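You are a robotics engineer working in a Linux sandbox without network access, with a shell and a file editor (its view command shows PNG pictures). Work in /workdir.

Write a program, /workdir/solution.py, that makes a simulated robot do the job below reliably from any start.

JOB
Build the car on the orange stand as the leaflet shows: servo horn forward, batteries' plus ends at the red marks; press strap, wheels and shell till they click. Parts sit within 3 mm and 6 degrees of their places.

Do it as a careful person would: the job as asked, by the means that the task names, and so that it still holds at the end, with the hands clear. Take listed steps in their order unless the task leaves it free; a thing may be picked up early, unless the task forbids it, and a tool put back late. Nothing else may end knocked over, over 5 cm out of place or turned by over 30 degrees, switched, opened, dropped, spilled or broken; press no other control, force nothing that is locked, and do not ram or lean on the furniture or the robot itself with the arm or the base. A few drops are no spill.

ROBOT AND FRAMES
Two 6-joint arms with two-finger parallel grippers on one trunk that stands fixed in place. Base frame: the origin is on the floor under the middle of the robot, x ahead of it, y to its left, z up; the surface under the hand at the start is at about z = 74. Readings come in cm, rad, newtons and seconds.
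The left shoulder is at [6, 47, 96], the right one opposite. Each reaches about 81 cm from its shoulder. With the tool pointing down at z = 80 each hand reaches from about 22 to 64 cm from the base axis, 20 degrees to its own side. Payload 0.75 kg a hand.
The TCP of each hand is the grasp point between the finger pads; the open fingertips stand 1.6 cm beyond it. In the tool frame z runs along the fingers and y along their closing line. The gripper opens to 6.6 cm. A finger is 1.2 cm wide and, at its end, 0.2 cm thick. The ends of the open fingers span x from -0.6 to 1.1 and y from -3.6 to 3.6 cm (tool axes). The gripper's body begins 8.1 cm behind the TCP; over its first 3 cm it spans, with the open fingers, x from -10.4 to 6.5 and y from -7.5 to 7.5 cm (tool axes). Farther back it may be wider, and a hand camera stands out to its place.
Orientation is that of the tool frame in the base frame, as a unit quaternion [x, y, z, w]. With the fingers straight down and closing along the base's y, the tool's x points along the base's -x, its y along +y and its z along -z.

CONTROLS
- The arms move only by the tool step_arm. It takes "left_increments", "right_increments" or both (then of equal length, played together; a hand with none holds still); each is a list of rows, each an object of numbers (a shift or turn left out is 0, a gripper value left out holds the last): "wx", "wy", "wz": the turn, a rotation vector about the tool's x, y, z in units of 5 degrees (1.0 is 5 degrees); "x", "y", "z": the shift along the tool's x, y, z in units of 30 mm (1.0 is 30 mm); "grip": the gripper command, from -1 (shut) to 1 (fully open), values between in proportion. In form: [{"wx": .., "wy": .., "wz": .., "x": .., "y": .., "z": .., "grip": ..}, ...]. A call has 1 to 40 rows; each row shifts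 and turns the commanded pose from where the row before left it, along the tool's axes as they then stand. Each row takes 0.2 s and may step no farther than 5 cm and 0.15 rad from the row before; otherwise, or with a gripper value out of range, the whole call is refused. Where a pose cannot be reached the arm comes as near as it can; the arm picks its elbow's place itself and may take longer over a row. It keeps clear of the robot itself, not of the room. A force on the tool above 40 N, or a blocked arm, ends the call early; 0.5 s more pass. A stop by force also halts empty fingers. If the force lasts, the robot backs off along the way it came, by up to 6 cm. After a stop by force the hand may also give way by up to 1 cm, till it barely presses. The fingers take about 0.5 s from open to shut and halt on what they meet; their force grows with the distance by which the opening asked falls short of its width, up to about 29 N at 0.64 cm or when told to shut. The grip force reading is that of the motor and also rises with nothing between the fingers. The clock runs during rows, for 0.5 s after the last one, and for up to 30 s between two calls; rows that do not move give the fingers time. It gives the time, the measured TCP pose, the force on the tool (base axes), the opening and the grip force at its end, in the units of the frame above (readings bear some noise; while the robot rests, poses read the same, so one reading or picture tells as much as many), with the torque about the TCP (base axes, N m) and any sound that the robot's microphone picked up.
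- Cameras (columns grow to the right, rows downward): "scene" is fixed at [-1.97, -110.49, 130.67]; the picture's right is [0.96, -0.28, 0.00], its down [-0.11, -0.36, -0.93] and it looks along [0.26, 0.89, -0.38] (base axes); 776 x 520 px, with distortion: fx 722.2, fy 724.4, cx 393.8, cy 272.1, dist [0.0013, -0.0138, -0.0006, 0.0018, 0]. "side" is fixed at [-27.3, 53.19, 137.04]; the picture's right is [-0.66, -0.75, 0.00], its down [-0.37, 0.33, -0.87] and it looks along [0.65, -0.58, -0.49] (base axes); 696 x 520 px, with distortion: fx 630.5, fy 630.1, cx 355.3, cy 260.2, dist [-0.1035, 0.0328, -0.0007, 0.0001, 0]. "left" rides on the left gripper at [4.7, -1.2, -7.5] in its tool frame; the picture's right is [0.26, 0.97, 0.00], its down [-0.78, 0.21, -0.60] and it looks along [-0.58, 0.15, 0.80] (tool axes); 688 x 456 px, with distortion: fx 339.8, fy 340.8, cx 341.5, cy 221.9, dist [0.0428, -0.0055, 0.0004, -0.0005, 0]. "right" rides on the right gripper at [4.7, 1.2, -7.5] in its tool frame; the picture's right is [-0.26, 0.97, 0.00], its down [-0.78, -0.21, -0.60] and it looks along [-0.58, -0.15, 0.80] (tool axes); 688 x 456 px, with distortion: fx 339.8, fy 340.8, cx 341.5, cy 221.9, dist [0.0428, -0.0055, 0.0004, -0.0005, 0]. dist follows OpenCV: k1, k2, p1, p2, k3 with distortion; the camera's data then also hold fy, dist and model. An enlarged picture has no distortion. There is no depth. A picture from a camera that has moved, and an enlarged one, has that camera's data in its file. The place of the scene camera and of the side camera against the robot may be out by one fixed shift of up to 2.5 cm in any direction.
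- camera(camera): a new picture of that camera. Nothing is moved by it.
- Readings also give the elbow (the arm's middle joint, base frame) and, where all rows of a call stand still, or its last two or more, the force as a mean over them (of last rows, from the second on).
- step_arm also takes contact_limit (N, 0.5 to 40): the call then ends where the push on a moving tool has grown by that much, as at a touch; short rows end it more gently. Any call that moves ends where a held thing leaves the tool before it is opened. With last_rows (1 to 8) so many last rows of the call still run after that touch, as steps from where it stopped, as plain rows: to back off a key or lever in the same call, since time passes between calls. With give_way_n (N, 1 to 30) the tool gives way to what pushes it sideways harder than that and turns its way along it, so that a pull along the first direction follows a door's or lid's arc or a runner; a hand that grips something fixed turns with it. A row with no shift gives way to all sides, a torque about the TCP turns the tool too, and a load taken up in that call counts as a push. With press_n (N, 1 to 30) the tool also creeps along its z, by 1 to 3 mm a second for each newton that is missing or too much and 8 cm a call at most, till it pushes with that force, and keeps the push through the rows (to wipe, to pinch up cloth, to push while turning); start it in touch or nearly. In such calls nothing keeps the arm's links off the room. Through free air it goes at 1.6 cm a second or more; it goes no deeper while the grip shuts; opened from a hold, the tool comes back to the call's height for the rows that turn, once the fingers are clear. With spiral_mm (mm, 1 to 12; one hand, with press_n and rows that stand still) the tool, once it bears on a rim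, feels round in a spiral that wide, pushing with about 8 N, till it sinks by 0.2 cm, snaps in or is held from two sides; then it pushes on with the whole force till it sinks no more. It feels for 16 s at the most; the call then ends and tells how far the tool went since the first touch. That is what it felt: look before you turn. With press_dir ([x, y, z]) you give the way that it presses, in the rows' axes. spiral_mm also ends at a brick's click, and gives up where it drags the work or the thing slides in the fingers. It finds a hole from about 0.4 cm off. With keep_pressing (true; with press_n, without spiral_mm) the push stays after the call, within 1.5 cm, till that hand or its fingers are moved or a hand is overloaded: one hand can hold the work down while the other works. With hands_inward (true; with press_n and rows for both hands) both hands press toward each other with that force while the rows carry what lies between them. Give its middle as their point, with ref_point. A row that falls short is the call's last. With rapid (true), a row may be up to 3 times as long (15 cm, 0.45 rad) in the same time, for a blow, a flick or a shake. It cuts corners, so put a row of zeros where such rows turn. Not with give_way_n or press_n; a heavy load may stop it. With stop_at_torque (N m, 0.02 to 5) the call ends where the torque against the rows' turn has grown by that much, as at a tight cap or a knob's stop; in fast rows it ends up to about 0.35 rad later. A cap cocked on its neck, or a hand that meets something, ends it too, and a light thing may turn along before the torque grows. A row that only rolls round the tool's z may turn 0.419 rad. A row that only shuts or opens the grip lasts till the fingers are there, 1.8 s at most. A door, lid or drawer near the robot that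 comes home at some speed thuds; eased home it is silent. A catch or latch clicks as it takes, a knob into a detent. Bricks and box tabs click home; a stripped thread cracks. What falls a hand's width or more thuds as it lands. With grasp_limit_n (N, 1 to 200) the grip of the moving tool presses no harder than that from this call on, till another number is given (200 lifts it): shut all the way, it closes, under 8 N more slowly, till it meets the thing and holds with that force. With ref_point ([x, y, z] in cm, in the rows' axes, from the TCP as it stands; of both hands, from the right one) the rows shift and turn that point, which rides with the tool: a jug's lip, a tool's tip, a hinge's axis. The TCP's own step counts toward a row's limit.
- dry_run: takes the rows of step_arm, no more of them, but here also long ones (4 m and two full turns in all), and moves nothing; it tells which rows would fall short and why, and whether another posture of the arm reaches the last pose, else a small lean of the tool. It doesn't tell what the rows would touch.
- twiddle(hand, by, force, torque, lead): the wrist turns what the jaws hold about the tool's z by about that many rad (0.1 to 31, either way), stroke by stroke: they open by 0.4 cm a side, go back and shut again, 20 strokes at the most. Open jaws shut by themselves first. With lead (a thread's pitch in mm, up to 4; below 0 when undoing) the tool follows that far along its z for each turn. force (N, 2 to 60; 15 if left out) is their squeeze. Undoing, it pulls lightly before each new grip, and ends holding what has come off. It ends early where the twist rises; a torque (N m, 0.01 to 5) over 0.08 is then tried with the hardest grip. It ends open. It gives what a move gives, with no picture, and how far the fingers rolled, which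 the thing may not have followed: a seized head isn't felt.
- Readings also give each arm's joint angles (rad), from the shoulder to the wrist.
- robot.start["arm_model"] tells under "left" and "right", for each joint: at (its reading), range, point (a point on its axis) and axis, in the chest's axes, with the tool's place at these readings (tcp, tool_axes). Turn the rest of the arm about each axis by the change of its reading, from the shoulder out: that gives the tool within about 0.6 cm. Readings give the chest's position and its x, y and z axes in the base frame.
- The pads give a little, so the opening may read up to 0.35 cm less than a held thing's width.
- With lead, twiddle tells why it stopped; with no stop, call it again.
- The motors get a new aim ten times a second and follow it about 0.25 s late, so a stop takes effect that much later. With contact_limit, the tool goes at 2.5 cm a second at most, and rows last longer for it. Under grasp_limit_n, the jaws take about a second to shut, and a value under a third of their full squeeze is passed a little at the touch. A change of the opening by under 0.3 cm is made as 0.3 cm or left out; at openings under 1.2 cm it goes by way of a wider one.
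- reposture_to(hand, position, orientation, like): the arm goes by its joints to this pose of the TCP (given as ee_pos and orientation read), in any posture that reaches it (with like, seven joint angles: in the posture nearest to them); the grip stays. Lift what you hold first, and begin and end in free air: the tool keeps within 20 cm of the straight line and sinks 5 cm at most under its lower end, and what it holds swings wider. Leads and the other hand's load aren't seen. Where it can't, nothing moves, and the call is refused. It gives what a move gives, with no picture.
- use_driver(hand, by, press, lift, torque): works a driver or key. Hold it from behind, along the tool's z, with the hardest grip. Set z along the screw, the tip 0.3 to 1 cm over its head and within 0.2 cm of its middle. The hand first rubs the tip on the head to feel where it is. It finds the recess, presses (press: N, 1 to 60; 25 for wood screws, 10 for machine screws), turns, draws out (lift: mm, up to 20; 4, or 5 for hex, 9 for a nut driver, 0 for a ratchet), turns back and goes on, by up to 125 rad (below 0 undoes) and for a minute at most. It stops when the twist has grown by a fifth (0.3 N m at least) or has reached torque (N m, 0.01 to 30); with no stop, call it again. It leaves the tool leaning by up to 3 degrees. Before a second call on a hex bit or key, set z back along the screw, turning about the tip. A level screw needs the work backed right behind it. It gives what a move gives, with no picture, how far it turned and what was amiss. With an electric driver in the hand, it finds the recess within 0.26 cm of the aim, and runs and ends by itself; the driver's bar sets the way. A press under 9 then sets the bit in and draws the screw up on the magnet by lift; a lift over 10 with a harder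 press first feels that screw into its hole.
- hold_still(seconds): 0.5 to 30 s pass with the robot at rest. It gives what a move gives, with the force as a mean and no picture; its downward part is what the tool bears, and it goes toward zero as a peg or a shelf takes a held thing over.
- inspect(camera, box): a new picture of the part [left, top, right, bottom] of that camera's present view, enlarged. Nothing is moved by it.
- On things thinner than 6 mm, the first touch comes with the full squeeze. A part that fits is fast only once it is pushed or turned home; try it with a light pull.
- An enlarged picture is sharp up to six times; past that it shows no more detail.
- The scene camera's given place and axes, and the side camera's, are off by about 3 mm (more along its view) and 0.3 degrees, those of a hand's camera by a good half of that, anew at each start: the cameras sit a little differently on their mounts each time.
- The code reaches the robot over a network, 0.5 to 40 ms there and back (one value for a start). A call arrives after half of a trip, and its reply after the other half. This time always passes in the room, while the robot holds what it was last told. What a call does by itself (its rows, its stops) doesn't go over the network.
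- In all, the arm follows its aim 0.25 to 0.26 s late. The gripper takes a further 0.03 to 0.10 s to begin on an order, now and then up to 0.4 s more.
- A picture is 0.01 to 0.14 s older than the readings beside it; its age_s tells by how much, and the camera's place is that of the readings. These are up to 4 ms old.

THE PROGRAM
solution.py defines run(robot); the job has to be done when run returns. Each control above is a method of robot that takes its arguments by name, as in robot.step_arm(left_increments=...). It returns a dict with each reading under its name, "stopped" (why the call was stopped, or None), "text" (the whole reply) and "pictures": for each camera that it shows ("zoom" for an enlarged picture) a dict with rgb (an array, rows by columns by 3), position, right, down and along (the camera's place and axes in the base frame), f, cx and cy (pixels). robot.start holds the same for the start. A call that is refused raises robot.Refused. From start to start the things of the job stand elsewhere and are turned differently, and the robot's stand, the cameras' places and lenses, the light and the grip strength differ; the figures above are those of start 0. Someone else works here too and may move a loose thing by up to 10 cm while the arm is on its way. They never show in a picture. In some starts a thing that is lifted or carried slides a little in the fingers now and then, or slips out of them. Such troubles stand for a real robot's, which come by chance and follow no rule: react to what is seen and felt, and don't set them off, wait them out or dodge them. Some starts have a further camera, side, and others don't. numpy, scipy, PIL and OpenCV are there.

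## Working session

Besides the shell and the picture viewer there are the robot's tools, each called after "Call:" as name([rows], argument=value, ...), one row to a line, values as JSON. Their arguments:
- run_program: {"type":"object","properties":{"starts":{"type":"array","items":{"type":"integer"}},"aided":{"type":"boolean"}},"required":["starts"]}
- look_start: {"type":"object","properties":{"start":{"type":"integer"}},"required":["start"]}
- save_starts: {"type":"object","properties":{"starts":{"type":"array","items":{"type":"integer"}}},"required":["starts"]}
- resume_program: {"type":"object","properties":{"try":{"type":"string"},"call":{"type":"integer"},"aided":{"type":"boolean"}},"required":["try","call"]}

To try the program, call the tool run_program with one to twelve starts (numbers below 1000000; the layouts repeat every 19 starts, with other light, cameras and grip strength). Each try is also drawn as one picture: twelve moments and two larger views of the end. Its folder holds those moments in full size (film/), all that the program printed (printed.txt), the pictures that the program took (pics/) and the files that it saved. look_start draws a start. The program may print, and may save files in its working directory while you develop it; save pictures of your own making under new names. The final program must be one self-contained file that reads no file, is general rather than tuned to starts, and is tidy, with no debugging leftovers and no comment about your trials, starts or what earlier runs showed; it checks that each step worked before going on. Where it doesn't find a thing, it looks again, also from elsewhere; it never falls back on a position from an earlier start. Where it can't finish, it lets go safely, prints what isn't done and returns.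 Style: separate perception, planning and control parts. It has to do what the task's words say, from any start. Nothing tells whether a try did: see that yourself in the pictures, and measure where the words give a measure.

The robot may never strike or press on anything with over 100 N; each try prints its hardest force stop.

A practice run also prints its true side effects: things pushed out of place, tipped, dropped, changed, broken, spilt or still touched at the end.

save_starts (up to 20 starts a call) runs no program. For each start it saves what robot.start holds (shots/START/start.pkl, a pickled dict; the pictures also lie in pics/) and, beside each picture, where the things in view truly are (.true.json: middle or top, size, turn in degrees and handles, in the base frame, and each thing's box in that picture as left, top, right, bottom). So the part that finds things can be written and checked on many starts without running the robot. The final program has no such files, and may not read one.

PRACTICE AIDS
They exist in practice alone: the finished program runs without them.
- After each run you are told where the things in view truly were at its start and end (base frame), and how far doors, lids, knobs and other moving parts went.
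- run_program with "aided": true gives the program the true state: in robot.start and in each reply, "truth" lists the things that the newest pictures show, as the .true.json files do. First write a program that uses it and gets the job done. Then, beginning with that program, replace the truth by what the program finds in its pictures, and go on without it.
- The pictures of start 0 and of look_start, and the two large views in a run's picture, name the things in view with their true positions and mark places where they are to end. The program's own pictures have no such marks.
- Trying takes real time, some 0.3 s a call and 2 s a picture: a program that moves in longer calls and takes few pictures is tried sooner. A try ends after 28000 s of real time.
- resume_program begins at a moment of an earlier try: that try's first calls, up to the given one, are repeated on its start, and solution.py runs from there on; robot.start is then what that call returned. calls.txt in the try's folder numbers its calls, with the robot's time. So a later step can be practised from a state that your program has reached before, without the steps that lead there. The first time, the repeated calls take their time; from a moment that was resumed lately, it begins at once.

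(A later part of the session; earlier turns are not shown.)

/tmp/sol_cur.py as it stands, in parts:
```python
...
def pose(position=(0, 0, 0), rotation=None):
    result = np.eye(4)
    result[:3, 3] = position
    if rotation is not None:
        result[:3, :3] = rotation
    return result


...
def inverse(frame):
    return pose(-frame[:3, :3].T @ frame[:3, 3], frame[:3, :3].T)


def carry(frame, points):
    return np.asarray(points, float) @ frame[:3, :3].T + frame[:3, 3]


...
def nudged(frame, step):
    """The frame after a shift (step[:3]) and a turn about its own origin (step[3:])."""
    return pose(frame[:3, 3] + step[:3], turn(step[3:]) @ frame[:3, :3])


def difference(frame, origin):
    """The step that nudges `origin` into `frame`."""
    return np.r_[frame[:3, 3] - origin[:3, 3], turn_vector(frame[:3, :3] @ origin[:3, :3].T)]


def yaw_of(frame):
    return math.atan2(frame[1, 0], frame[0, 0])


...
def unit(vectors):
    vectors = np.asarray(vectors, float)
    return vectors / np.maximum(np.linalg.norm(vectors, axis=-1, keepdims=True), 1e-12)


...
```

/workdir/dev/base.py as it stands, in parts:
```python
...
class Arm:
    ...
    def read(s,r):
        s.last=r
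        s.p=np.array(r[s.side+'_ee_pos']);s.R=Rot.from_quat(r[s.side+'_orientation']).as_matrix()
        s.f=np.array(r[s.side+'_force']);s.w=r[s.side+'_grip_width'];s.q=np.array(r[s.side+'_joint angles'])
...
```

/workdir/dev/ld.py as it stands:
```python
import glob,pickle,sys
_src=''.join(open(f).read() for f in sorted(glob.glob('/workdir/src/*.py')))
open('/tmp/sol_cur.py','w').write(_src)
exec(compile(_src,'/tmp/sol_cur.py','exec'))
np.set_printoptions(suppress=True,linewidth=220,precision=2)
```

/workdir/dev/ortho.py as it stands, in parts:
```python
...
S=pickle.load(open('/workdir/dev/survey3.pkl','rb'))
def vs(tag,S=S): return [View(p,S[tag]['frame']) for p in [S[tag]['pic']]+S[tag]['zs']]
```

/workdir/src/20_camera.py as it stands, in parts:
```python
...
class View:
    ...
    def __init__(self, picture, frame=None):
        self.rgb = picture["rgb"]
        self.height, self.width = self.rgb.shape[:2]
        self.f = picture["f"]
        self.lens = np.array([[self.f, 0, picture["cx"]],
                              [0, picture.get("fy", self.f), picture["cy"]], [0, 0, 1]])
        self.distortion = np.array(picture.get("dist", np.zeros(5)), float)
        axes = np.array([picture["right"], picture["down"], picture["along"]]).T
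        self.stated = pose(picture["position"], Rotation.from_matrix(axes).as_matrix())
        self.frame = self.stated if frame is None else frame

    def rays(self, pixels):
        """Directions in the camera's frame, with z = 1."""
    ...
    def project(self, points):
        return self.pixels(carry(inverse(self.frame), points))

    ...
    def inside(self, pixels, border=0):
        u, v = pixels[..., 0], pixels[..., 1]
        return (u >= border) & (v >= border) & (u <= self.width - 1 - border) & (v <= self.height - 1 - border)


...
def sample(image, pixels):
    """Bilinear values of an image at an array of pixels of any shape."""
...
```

View /workdir/dev/s.png

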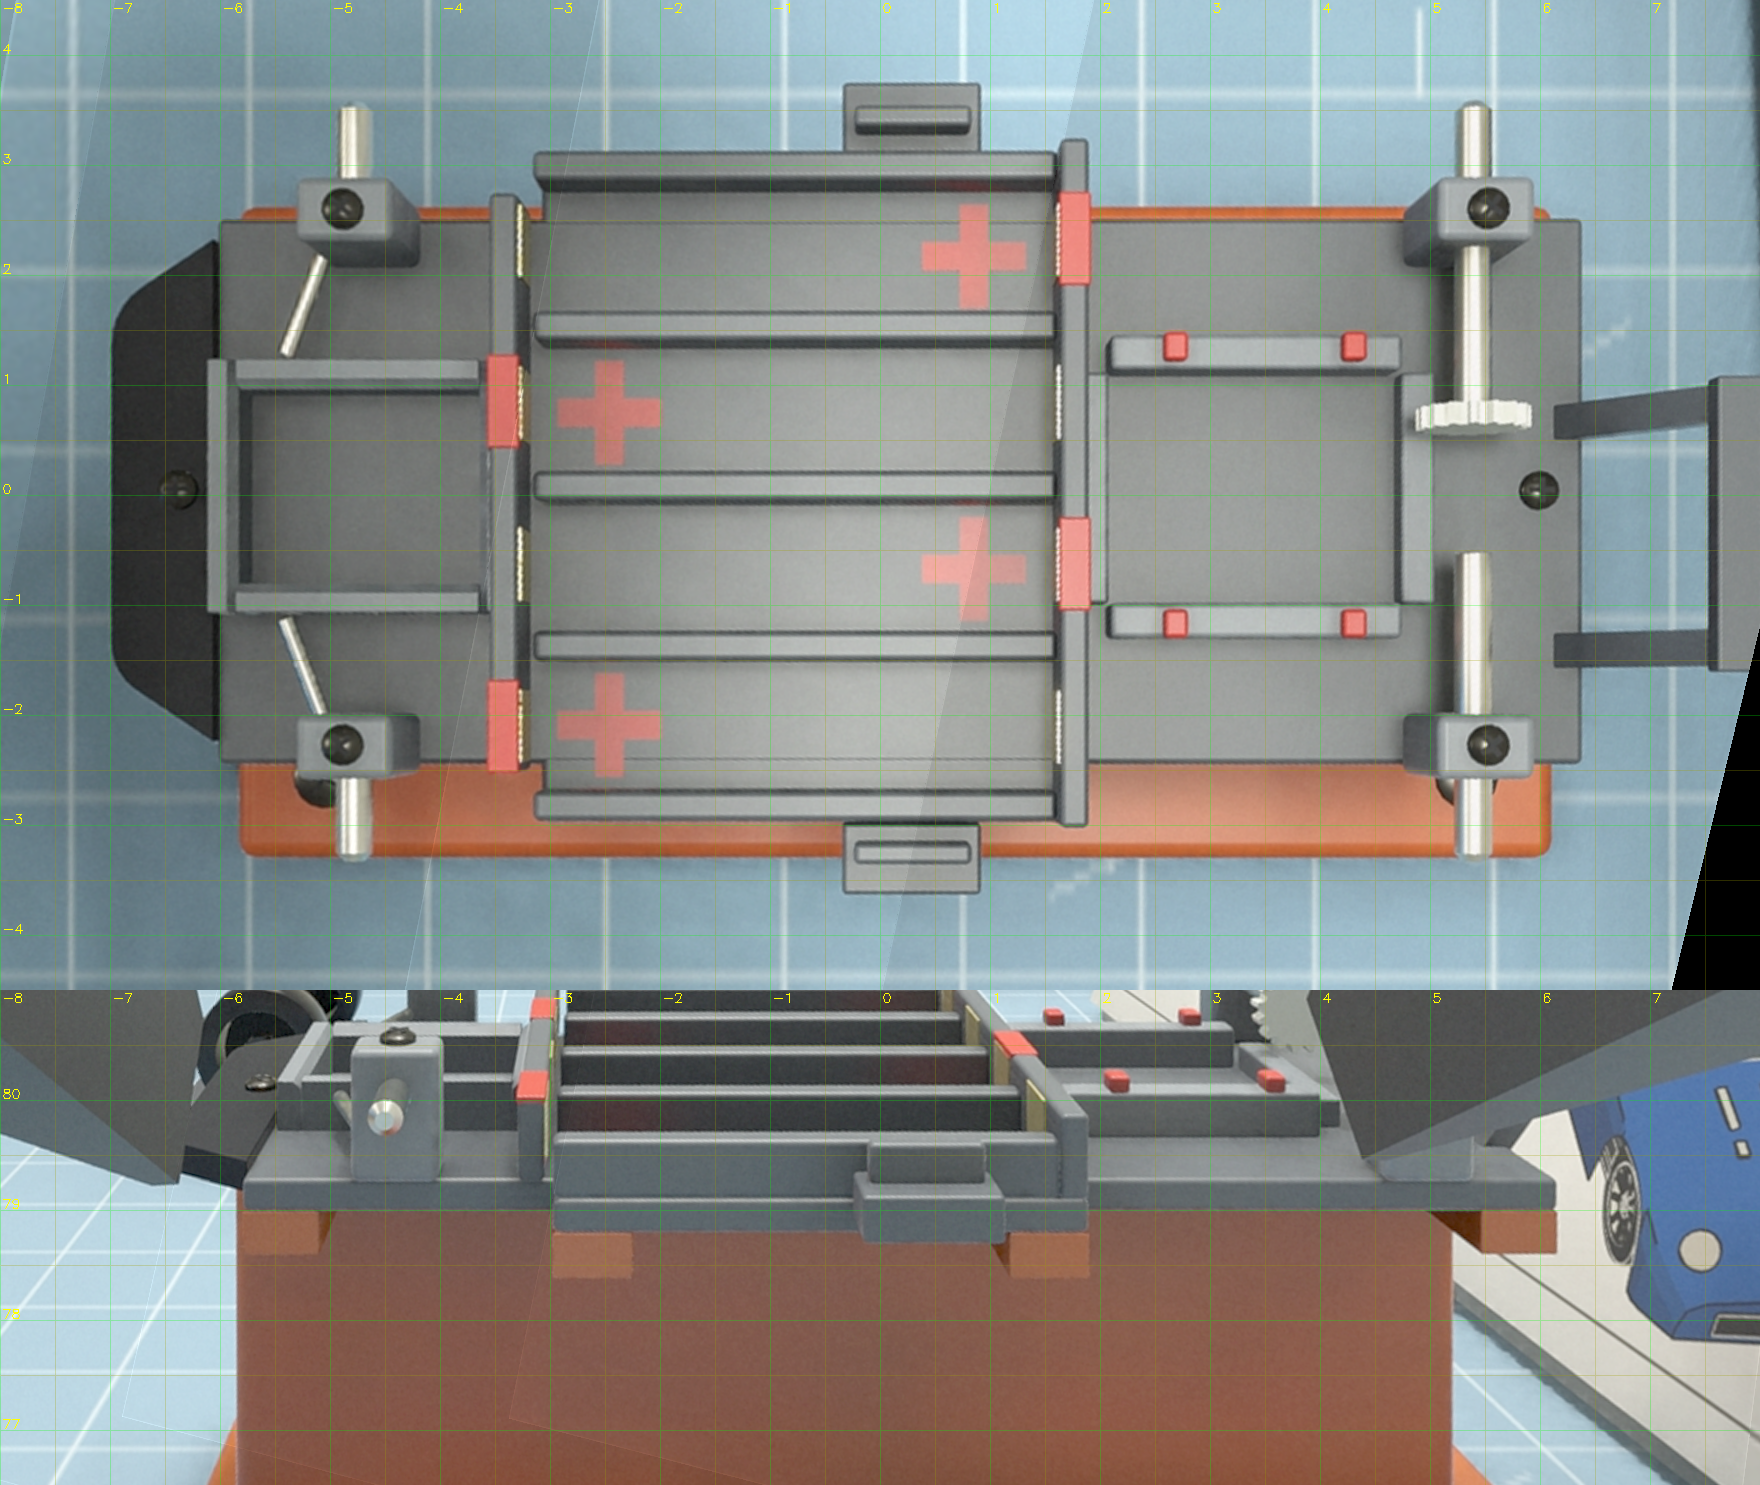

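```bash
cd /workdir && cat > src/15_shapes.py <<'E'
# ======================================================================================
# Shapes: every thing is a set of painted convex solids
# ======================================================================================

class Solid:
    def __init__(self, corners, paint="grey"):
        corners = np.asarray(corners, float)
        hull = ConvexHull(corners)
        self.paint = paint
        self.corners = corners[hull.vertices]
        self.planes = np.unique(np.round(hull.equations, 6) + 0.0, axis=0)
        self.edges = []
        for face, neighbours in enumerate(hull.neighbors):
            for skipped, other in enumerate(neighbours):
                first, second = hull.equations[face, :3], hull.equations[other, :3]
                if face < other and first @ second < 0.99999:
                    self.edges.append([*corners[np.delete(hull.simplices[face], skipped)], first, second])

    def depth(self, points):
        """Negative inside, and outside no more than the distance to the solid."""
        return (points @ self.planes[:, :3].T + self.planes[:, 3]).max(-1)


def box(xs, ys, zs, paint="grey"):
    return Solid(list(itertools.product(xs, ys, zs)), paint)


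def rod(axis, centre, radii, stations, paint="grey", flats=np.inf, sides=32):
    """A body of revolution along axis 0, 1 or 2, optionally flattened above and below."""
    angles = (np.arange(sides) + 0.5) * 2 * np.pi / sides
    rings = []
    for radius, station in zip(np.broadcast_to(radii, len(stations)), stations):
        ring = radius * np.c_[np.cos(angles), np.sin(angles)]
        ring[:, 1] = np.clip(ring[:, 1], -flats, flats)
        rings.append(np.insert(ring + centre, axis, station, axis=1))
    return Solid(np.vstack(rings), paint)


class Shape:
    def __init__(self, solids):
        self.solids = solids
        self.corners = np.vstack([s.corners for s in solids])
        self.low, self.high = self.corners.min(0), self.corners.max(0)
        self.radius = np.linalg.norm(self.corners, axis=1).max()
        self.edges = np.array([edge for s in solids for edge in s.edges])
        self.edge_paints = np.array([s.paint for s in solids for _ in s.edges])
        self.planes = np.vstack([s.planes for s in solids]).astype(np.float32)
        self.first_plane = np.cumsum([0] + [len(s.planes) for s in solids[:-1]])

    def depth(self, points):
        heights = np.asarray(points, np.float32) @ self.planes[:, :3].T + self.planes[:, 3]
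        return np.maximum.reduceat(heights, self.first_plane, axis=-1).min(-1)

    def entries(self, eye, targets, shrink=0.0):
        """For each ray from the eye and each solid, where it enters (1 is at the target; inf for a miss)."""
        rates = (targets - eye).astype(np.float32) @ self.planes[:, :3].T
        heights = (self.planes[:, :3] @ eye + self.planes[:, 3] + shrink).astype(np.float32)
        rates[np.abs(rates) < 1e-9] = 1e-9
        crossings = -heights / rates
        enter = np.maximum.reduceat(np.where(rates < 0, crossings, 0), self.first_plane, axis=1)
        leave = np.minimum.reduceat(np.where(rates > 0, crossings, np.inf), self.first_plane, axis=1)
        return np.where(enter < leave, enter, np.inf)

    def hides(self, eye, targets, shrink=0.004):
        return (self.entries(eye, targets, shrink) < 1).any(1)


E
cat > src/25_fit.py <<'E'
# ======================================================================================
# Perception: fitting a shape's edges to pictures
# ======================================================================================

def paint_map(view, paint):
    """A picture that is high where the given paint is; for plain paints, the log brightness."""
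    if paint not in view.maps:
        red, green, blue = cv2.split(cv2.GaussianBlur(view.rgb.astype(np.float32), (0, 0), 0.8))
        if paint == "red":
            result = 2.5 * (red - green) / (red + green + 30)
        elif paint == "orange":
            result = 2.0 * (red - blue) / (red + blue + 30)
        elif paint == "yellow":
            result = 2.0 * (0.5 * (red + green) - blue) / (0.5 * (red + green) + blue + 30)
        elif paint == "blue":
            result = 2.5 * (blue - 0.5 * (red + green)) / (blue + 0.5 * (red + green) + 30)
        elif paint == "white":
            result = np.log(np.minimum(red, blue) + 12)
        elif paint == "black":
            result = -np.log(np.maximum(red, blue) + 12)
        else:
            result = np.log(0.4 * red + 0.4 * green + 0.2 * blue + 12)
        view.maps[paint] = result
    return view.maps[paint]


class Outline:
    """Points on the edges that a shape shows to a view, each with the picture's edges near it."""

    def __init__(self, view, shape, frame, obstacles, reach, spacing):
        eye = carry(inverse(frame), view.frame[:3, 3])
        starts, ends, first, second = shape.edges.transpose(1, 0, 2)
        sight = unit(eye - (starts + ends) / 2)
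        facing = np.array([(first * sight).sum(1), (second * sight).sum(1)])
        rim = (facing.max(0) > 0) & (facing.min(0) <= 0)
        crease = (facing.min(0) > 0.1) & ((first * second).sum(1) < 0.75)
        lengths = np.linalg.norm(view.project(carry(frame, starts)) - view.project(carry(frame, ends)), axis=1)
        counts = np.diff(np.floor(np.r_[0, np.cumsum(np.minimum(lengths, 1500) * (rim | crease))] / spacing)).astype(int)
        edge = np.repeat(np.arange(len(counts)), counts)
        share = (np.arange(len(edge)) - np.repeat(np.cumsum(counts) - counts, counts) + 0.5) / counts[edge]
        points = starts[edge] + (ends - starts)[edge] * share[:, None]
        seen = view.inside(view.project(carry(frame, points)), reach + 2)
        seen[seen] = ~shape.hides(eye, points[seen])
        for other, other_frame in obstacles:
            local = inverse(other_frame)
            seen[seen] = ~other.hides(carry(local, view.frame[:3, 3]), carry(local @ frame, points[seen]), other.slack)
        edge, self.points, self.view = edge[seen], points[seen], view
        self.pixels = view.project(carry(frame, self.points))
        tangents = unit(view.project(carry(frame, self.points + 0.01 * unit(ends - starts)[edge])) - self.pixels)
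        self.normals = np.c_[-tangents[:, 1], tangents[:, 0]]
        outward = view.project(carry(frame, self.points + 0.01 * (first + second)[edge])) - self.pixels
        self.normals *= np.where((self.normals * outward).sum(1) < 0, -1, 1)[:, None]
        self.paints = np.where(rim[edge], shape.edge_paints[edge], "grey")
        self.search(tangents, reach)

    def search(self, tangents, reach):
        """Finds the steps in each point's profile; a painted rim has to step down outwards."""
        steps = np.arange(-reach - 2, reach + 3)
        spots = (self.pixels[:, None, None] + steps[:, None, None] * self.normals[:, None, None]
                 + np.array([-2, 0, 2])[:, None] * tangents[:, None, None])
        slopes = np.zeros((len(spots), len(steps) - 2))
        for paint in set(self.paints):
            chosen = self.paints == paint
            profiles = sample(paint_map(self.view, paint), spots[chosen]).mean(2)
            drop = profiles[:, :-2] - profiles[:, 2:]
            slopes[chosen] = np.abs(drop) if paint == "grey" else np.maximum(drop, 0)
        before, here, after = slopes[:, :-2], slopes[:, 1:-1], slopes[:, 2:]
        peak = (here > before) & (here >= after) & (here > 0.035)
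        self.offsets = steps[2:-2] + np.where(peak, (before - after) / np.minimum(2 * (before + after - 2 * here), -1e-9), 0)
        self.strengths = np.where(peak, here / (here + 0.15), 0) * np.where(self.paints == "grey", 0.6, 1)[:, None]

    def match(self, frame, width):
        """For each point the miss to its best edge in pixels, and the weight of that match."""
        moved = ((self.view.project(carry(frame, self.points)) - self.pixels) * self.normals).sum(1)
        misses = moved[:, None] - self.offsets
        weights = self.strengths * np.exp(-0.5 * (misses / width) ** 2)
        best = np.arange(len(misses)), weights.argmax(1)
        return misses[best], weights[best]

    def jacobian(self, frame):
        camera = self.view.frame
        world = carry(frame, self.points)
        local = carry(inverse(camera), world)
        gradient = np.c_[self.normals, -(self.normals * local[:, :2]).sum(1) / local[:, 2]]
        gradient = (gradient * (self.view.f / local[:, 2:])) @ camera[:3, :3].T
        return np.c_[gradient, np.cross(world - frame[:3, 3], gradient)]


def stiffness(shifts, turns, axes=None):
    """Information matrix of a pose that is known within these spreads along and about the axes."""
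    basis = np.kron(np.eye(2), np.eye(3) if axes is None else axes)
    return basis @ np.diag(1 / np.r_[np.broadcast_to(shifts, 3), np.broadcast_to(turns, 3)] ** 2) @ basis.T


def fit_shape(views, shape, start, prior, obstacles=(), reach=0.25, anchor=None, spacing=6):
    """Refines a shape's pose. Returns it with the share of its outline that lies on edges."""
    frame, anchor = start, start if anchor is None else anchor
    while True:
        scales = [v.f / np.linalg.norm(v.frame[:3, 3] - frame[:3, 3]) for v in views]
        reaches = [int(np.clip(reach * scale, 3, 40)) for scale in scales]
        outlines = [Outline(v, shape, frame, obstacles, r, spacing) for v, r in zip(views, reaches)]
        if sum(len(o.points) for o in outlines) < 12:
            return frame, 0.0
        for share in (0.6, 0.45, 0.35, 0.28):
            information, pull = prior.copy(), prior @ difference(frame, anchor)
            for outline, pixels in zip(outlines, reaches):
                misses, weights = outline.match(frame, pixels * share)
                jacobian = outline.jacobian(frame)
                weights = weights / (2 * pixels * share) ** 2
                information += jacobian.T @ (jacobian * weights[:, None])
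                pull += jacobian.T @ (weights * misses)
            frame = nudged(frame, -np.linalg.solve(information, pull))
        if max(reaches) <= 5:
            break
        reach *= 0.55
    weights = np.concatenate([o.match(frame, 1.2 + 0.008 * scale)[1] for o, scale in zip(outlines, scales)])
    return frame, float(np.minimum(weights / 0.25, 1).mean())


E
python3 - <<'E'
s=open('/workdir/src/20_camera.py').read()
s=s.replace("""        self.frame = self.stated if frame is None else frame
""","""        self.frame = self.stated if frame is None else frame
        self.maps = {}
""")
open('/workdir/src/20_camera.py','w').write(s)
s=open('/workdir/src/15_shapes.py').read()
s=s.replace("""    def __init__(self, solids):
        self.solids = solids
""","""    def __init__(self, solids, slack=0.004):
        self.solids = solids
        self.slack = slack
""")
open('/workdir/src/15_shapes.py','w').write(s)
E
cat > dev/calib.py <<'E'
from ortho import *
def draw(view,items,obst=(),sc=1,gain=1.0):
    im=(255*(view.rgb/255.)**(1/gain)).astype(np.uint8)[:,:,::-1].copy()
    im=cv2.resize(im,None,fx=sc,fy=sc,interpolation=cv2.INTER_CUBIC)
    for shape,frame in items:
        o=Outline(view,shape,frame,obst,3,4)
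        m,w=o.match(frame,1.8)
        for p,ww in zip(o.pixels,w):
            cv2.circle(im,tuple(np.round(((p+0.5)*sc-0.5)*16).astype(int)),14,(0,255,0) if ww>0.12 else (255,0,255),-1,cv2.LINE_AA,4)
    return im
def tile(ims,cols,out='/workdir/dev/s.png',sc=1.0):
    h,w=ims[0].shape[:2];h=int(h*sc);w=int(w*sc)
    ims=[cv2.resize(i,(w,h),interpolation=cv2.INTER_AREA) for i in ims]
    while len(ims)%cols: ims.append(ims[0]*0)
    cv2.imwrite(out,np.vstack([np.hstack(ims[i:i+cols]) for i in range(0,len(ims),cols)]))
def refine(build,P,views,frame,free_pose=(0,1),reaches=(10,7,5,4,3,3),sig=0.15,obst=lambda v:(),fixed=()):
    """fit the dims P (dict) of build(P) -> Shape, using plane displacement at the outline points"""
    keys=[k for k in P if k not in fixed];P=dict(P);P0=dict(P)
    for reach in reaches:
        sh=build(P);outs=[Outline(v,sh,frame,obst(v),reach,6) for v in views]
        outs=[o for o in outs if len(o.points)>5]
        E=sh.edges
        # edge id and share for every point
        ids=[]
        for o in outs:
            d=E[:,1]-E[:,0];L2=(d*d).sum(1)
            t=np.clip(((o.points[:,None]-E[:,0])*d).sum(2)/L2,0,1)
            dist=np.linalg.norm(E[:,0]+t[...,None]*d-o.points[:,None],axis=2)
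            e=dist.argmin(1);ids.append((e,t[np.arange(len(e)),e]))
        sol=np.concatenate([[i]*len(s.edges) for i,s in enumerate(sh.solids)])
        D=[]
        for k in keys:
            Q=dict(P);Q[k]+=1e-3;s2=build(Q);dE=np.zeros((len(E),2,3))
            for i,(a,b) in enumerate(zip(sh.solids,s2.solids)):
                m=sol==i;pts=E[m][:,:2].reshape(-1,3)
                nn=np.linalg.norm(pts[:,None]-b.corners,axis=2).argmin(1)
                dE[m]=((b.corners[nn]-pts)/1e-3).reshape(-1,2,3)
            D.append(dE)
        D=np.array(D);H=0;g=0;tot=0;n=0
        for o,(e,t) in zip(outs,ids):
            m,w=o.match(frame,reach*0.45);J6=o.jacobian(frame)
            dp=D[:,e,0]*(1-t)[:,None]+D[:,e,1]*t[:,None]
            J=np.c_[((dp@frame[:3,:3].T)*J6[:,:3]).sum(2).T,J6[:,list(free_pose)]]
            H=H+J.T@(J*w[:,None]);g=g+J.T@(w*m);tot+=w.sum();n+=len(w)
        H=H/4;g=g/4
        pr=np.r_[np.ones(len(keys))/sig**2,np.ones(len(free_pose))]
        dx=-np.linalg.solve(H+np.diag(pr),g+pr*np.r_[[P[k]-P0[k] for k in keys],np.zeros(len(free_pose))])
        for k,d in zip(keys,dx):P[k]+=d
        st=np.zeros(6);st[list(free_pose)]=dx[len(keys):];frame=nudged(frame,st)
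    print('score %.3f'%(tot/n),frame[:3,3],'yaw %.2f'%(yaw_of(frame)/DEG),{k:round(float(v),3) for k,v in P.items()})
    return P,frame
E
cat > dev/c_chassis.py <<'E'
from calib import *
def build(P):
    g=type('G',(),P);S=[]
    S.append(box((-g.px,g.px),(-g.py,g.py),(-g.pt,0)))
    S.append(box((g.d0,g.b3),(-g.wy,g.wy),(-g.pt,0)))
    for k in range(-2,3): S.append(box((g.d0,g.d1),(k*g.pitch-g.dt,k*g.pitch+g.dt),(0,g.dh)))
    S.append(box((g.b0,g.b1),(-g.by,g.by),(0,g.bh)));S.append(box((g.b2,g.b3),(-g.by2,g.by2),(0,g.bh)))
    for k,(a,b) in zip((-1.5,-0.5,0.5,1.5),[(g.b0,g.b1),(g.b2,g.b3)]*2):
        S.append(box((a-0.01,b+0.01),(k*g.pitch-g.rw,k*g.pitch+g.rw),(g.bh-0.01,g.rh),'red'))
    S.append(box((g.s0,g.s1),(-g.sy1,g.sy1),(0,g.sh)));S.append(box((g.s2,g.b0),(-g.sy1,g.sy1),(0,g.sh)))
    S.append(box((g.b3,g.m0),(-g.my0,g.my0),(0,g.mh2)));S.append(box((g.m1,g.m2),(-g.my0,g.my0),(0,g.mh2)))
    for s in (-1,1):
        S.append(box((g.s1,g.s2),(s*g.sy0,s*g.sy1),(0,g.sh)))
        S.append(box((g.m0,g.m1),(s*g.my0,s*g.my1),(0,g.mh)))
        for x in (g.g0,g.g1): S.append(box((x-g.gw,x+g.gw),(s*g.gy0,s*g.gy1),(g.mh,g.gh),'red'))
        for x in (g.a0,g.a1):
            S.append(box((x-g.uw,x+g.uw),(s*g.uy0,s*g.uy1),(0,g.uh)))
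            S.append(rod(1,(x,g.az),g.ar,(s*g.uy1,s*g.ay),sides=16))
        S.append(box((g.c0,g.c1),(s*g.wy,s*g.cy),(-g.pt,g.ch)))
        S.append(box((g.c0+0.1,g.c1-0.1),(s*g.ty0,s*g.ty1),(g.ch,g.th)))
    S.append(box((g.w0,g.w1),(-g.wyy,g.wyy),(g.wz0,g.wz1)))
    S.append(box((g.k0,g.k1),(-g.ky,g.ky),(-g.kz,-g.pt),'orange'))
    S.append(box((g.e0,g.e1),(-g.ey,g.ey),(-5.25,-g.kz),'orange'))
    return Shape(S)
P=dict(px=6,py=2.4,pt=.25,wy=2.82,pitch=1.36,dt=.1,dh=.6,d0=-3.14,d1=1.31,b0=-3.47,b1=-3.24,b2=1.31,b3=1.53,by=2.4,by2=2.85,bh=.75,rw=.38,rh=.77,
 s0=-5.95,s1=-5.72,s2=-3.63,sy0=.86,sy1=1.08,sh=.5,m0=1.76,m1=4.29,m2=4.53,my0=1.0,my1=1.26,mh=.4,mh2=.35,g0=2.35,g1=3.89,gw=.1,gy0=1.06,gy1=1.28,gh=.52,
 a0=-4.64,a1=4.81,uw=.4,uy0=1.95,uy1=2.45,uh=1.25,az=.78,ar=.15,ay=3.2,c0=-.5,c1=.7,cy=3.5,ch=.2,ty0=3.0,ty1=3.2,th=.55,w0=6.4,w1=6.8,wyy=1.2,wz0=2.0,wz1=2.2,
 k0=-6.2,k1=5.7,ky=1.3,kz=4.8,e0=-7.6,e1=7.3,ey=3.6)
tags=['top','front','front2','rside','rside2','back','lside','lside2']
V=[v for t in tags for v in vs(t)[1:]]
F=pose((39.17,-9.03,79.25))
P,F=refine(build,P,V,F,free_pose=(0,1,2,5),reaches=(14,10,8,6,5,4,3,3))
pickle.dump((P,F),open('chassis.pkl','wb'))
sh=build(P)
tile([draw(v,[(sh,F)]) for v in [vs('top')[1],vs('rside')[1],vs('rside2')[2],vs('lside2')[4],vs('front')[2],vs('lside')[4]]],3,sc=0.95)
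E
cd dev && time python3 c_chassis.py
```

```text
score 0.286 [39.2  -9.   79.25] yaw 0.02 {'px': 5.963, 'py': 2.379, 'pt': 0.3, 'wy': 2.894, 'pitch': 1.374, 'dt': 0.132, 'dh': 0.476, 'd0': -3.168, 'd1': 1.31, 'b0': -3.497, 'b1': -3.255, 'b2': 1.33, 'b3': 1.56, 'by': 2.435, 'by2': 2.907, 'bh': 0.744, 'rw': 0.389, 'rh': 0.785, 's0': -5.939, 's1': -5.721, 's2': -3.609, 'sy0': 0.83, 'sy1': 1.088, 'sh': 0.487, 'm0': 1.775, 'm1': 4.312, 'm2': 4.589, 'my0': 1.0, 'my1': 1.305, 'mh': 0.412, 'mh2': 0.297, 'g0': 2.347, 'g1': 3.865, 'gw': 0.088, 'gy0': 1.076, 'gy1': 1.297, 'gh': 0.587, 'a0': -4.604, 'a1': 4.823, 'uw': 0.386, 'uy0': 1.959, 'uy1': 2.473, 'uh': 1.15, 'az': 0.789, 'ar': 0.143, 'ay': 3.14, 'c0': -0.491, 'c1': 0.691, 'cy': 3.529, 'ch': 0.225, 'ty0': 3.066, 'ty1': 3.23, 'th': 0.553, 'w0': 6.315, 'w1': 6.654, 'wyy': 1.158, 'wz0': 2.044, 'wz1': 2.16, 'k0': -6.363, 'k1': 5.79, 'ky': 0.917, 'kz': 4.714, 'e0': -7.153, 'e1': 7.255, 'ey': 3.579}
real	0m21.794s
user	0m25.443s
sys	0m0.720s
```

View /workdir/dev/s.png

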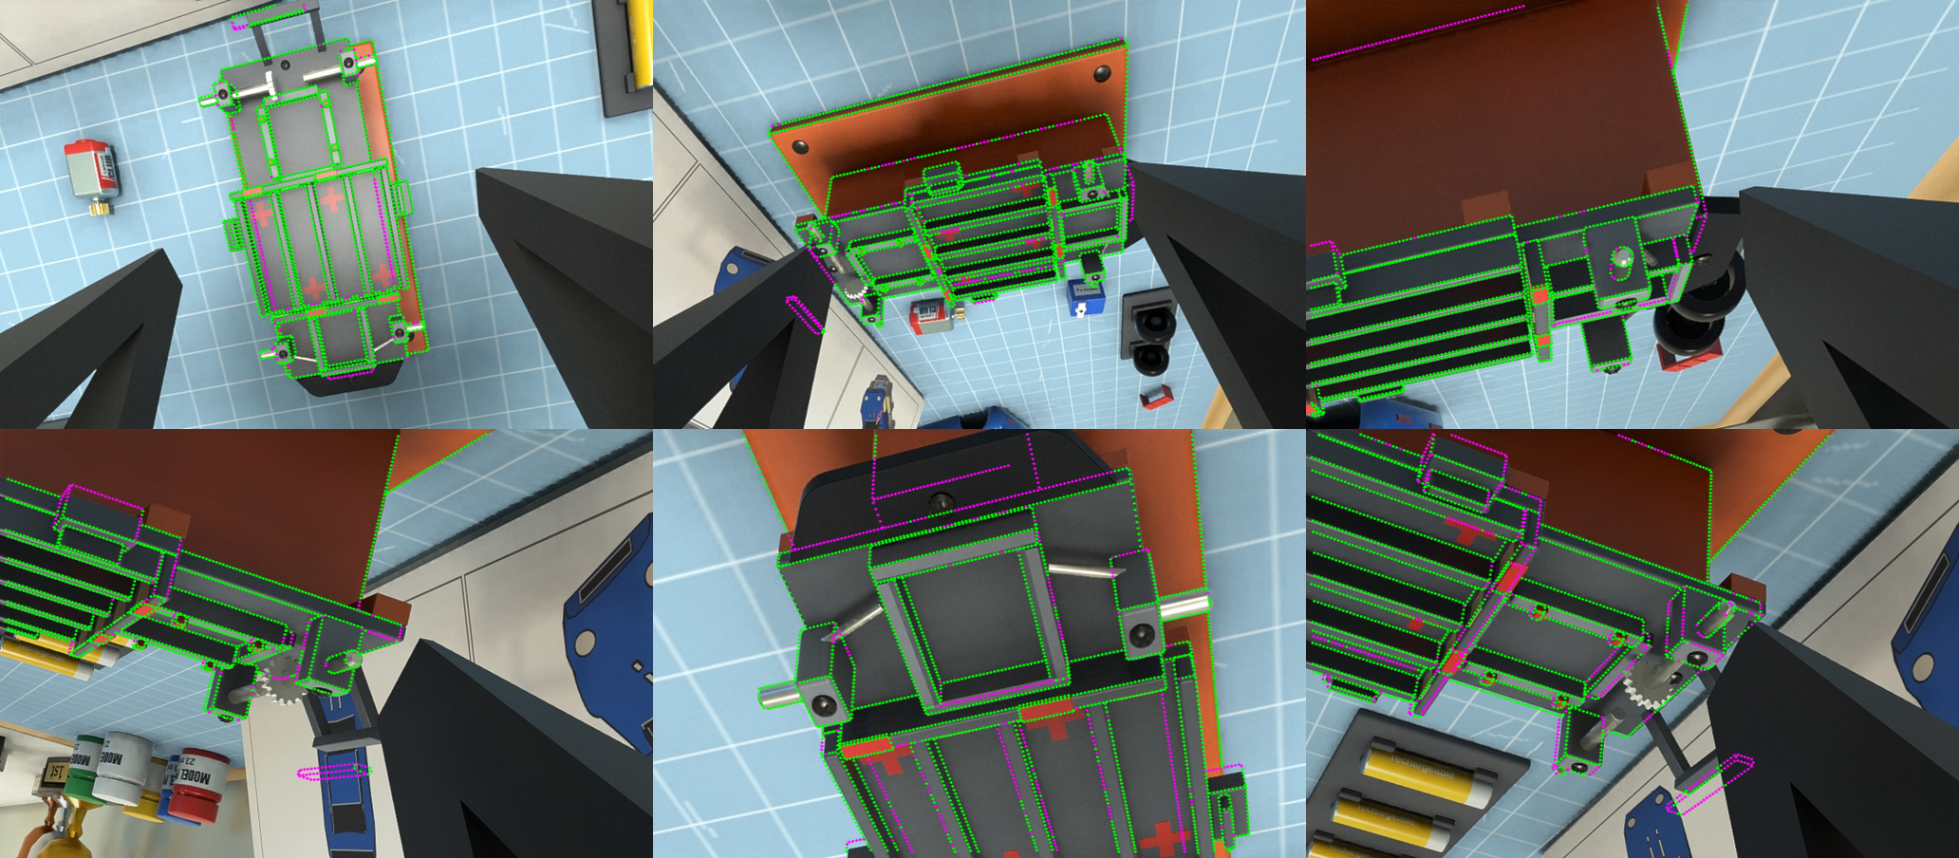

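```bash
cd /workdir; ls; ls src dev runs; wc -l src/* dev/*.py
```

```text
dev
pics
runs
shots
solution.py
src
start0
dev:
__pycache__
base.py
c_chassis.py
calib.py
chassis.pkl
grid0.py
ld.py
lst.py
m_left.png
m_right.png
m_scene.png
mont.py
ortho.py
s.png
s2.png
sheet.py
show.py
survey3.pkl
sysid.py
sysid2.py
t1.py

runs:
002_start3
003_start3
004_start3
005_start3
006_start3
007_start1
007_start2
008_start3

src:
00_head.py
10_const.py
15_shapes.py
20_camera.py
25_fit.py
   81 src/00_head.py
    2 src/10_const.py
   68 src/15_shapes.py
  168 src/20_camera.py
  119 src/25_fit.py
   93 dev/base.py
   35 dev/c_chassis.py
   51 dev/calib.py
   62 dev/grid0.py
    5 dev/ld.py
   12 dev/lst.py
   16 dev/mont.py
   21 dev/ortho.py
   14 dev/sheet.py
    9 dev/show.py
   38 dev/sysid.py
   20 dev/sysid2.py
   10 dev/t1.py
  824 total
```

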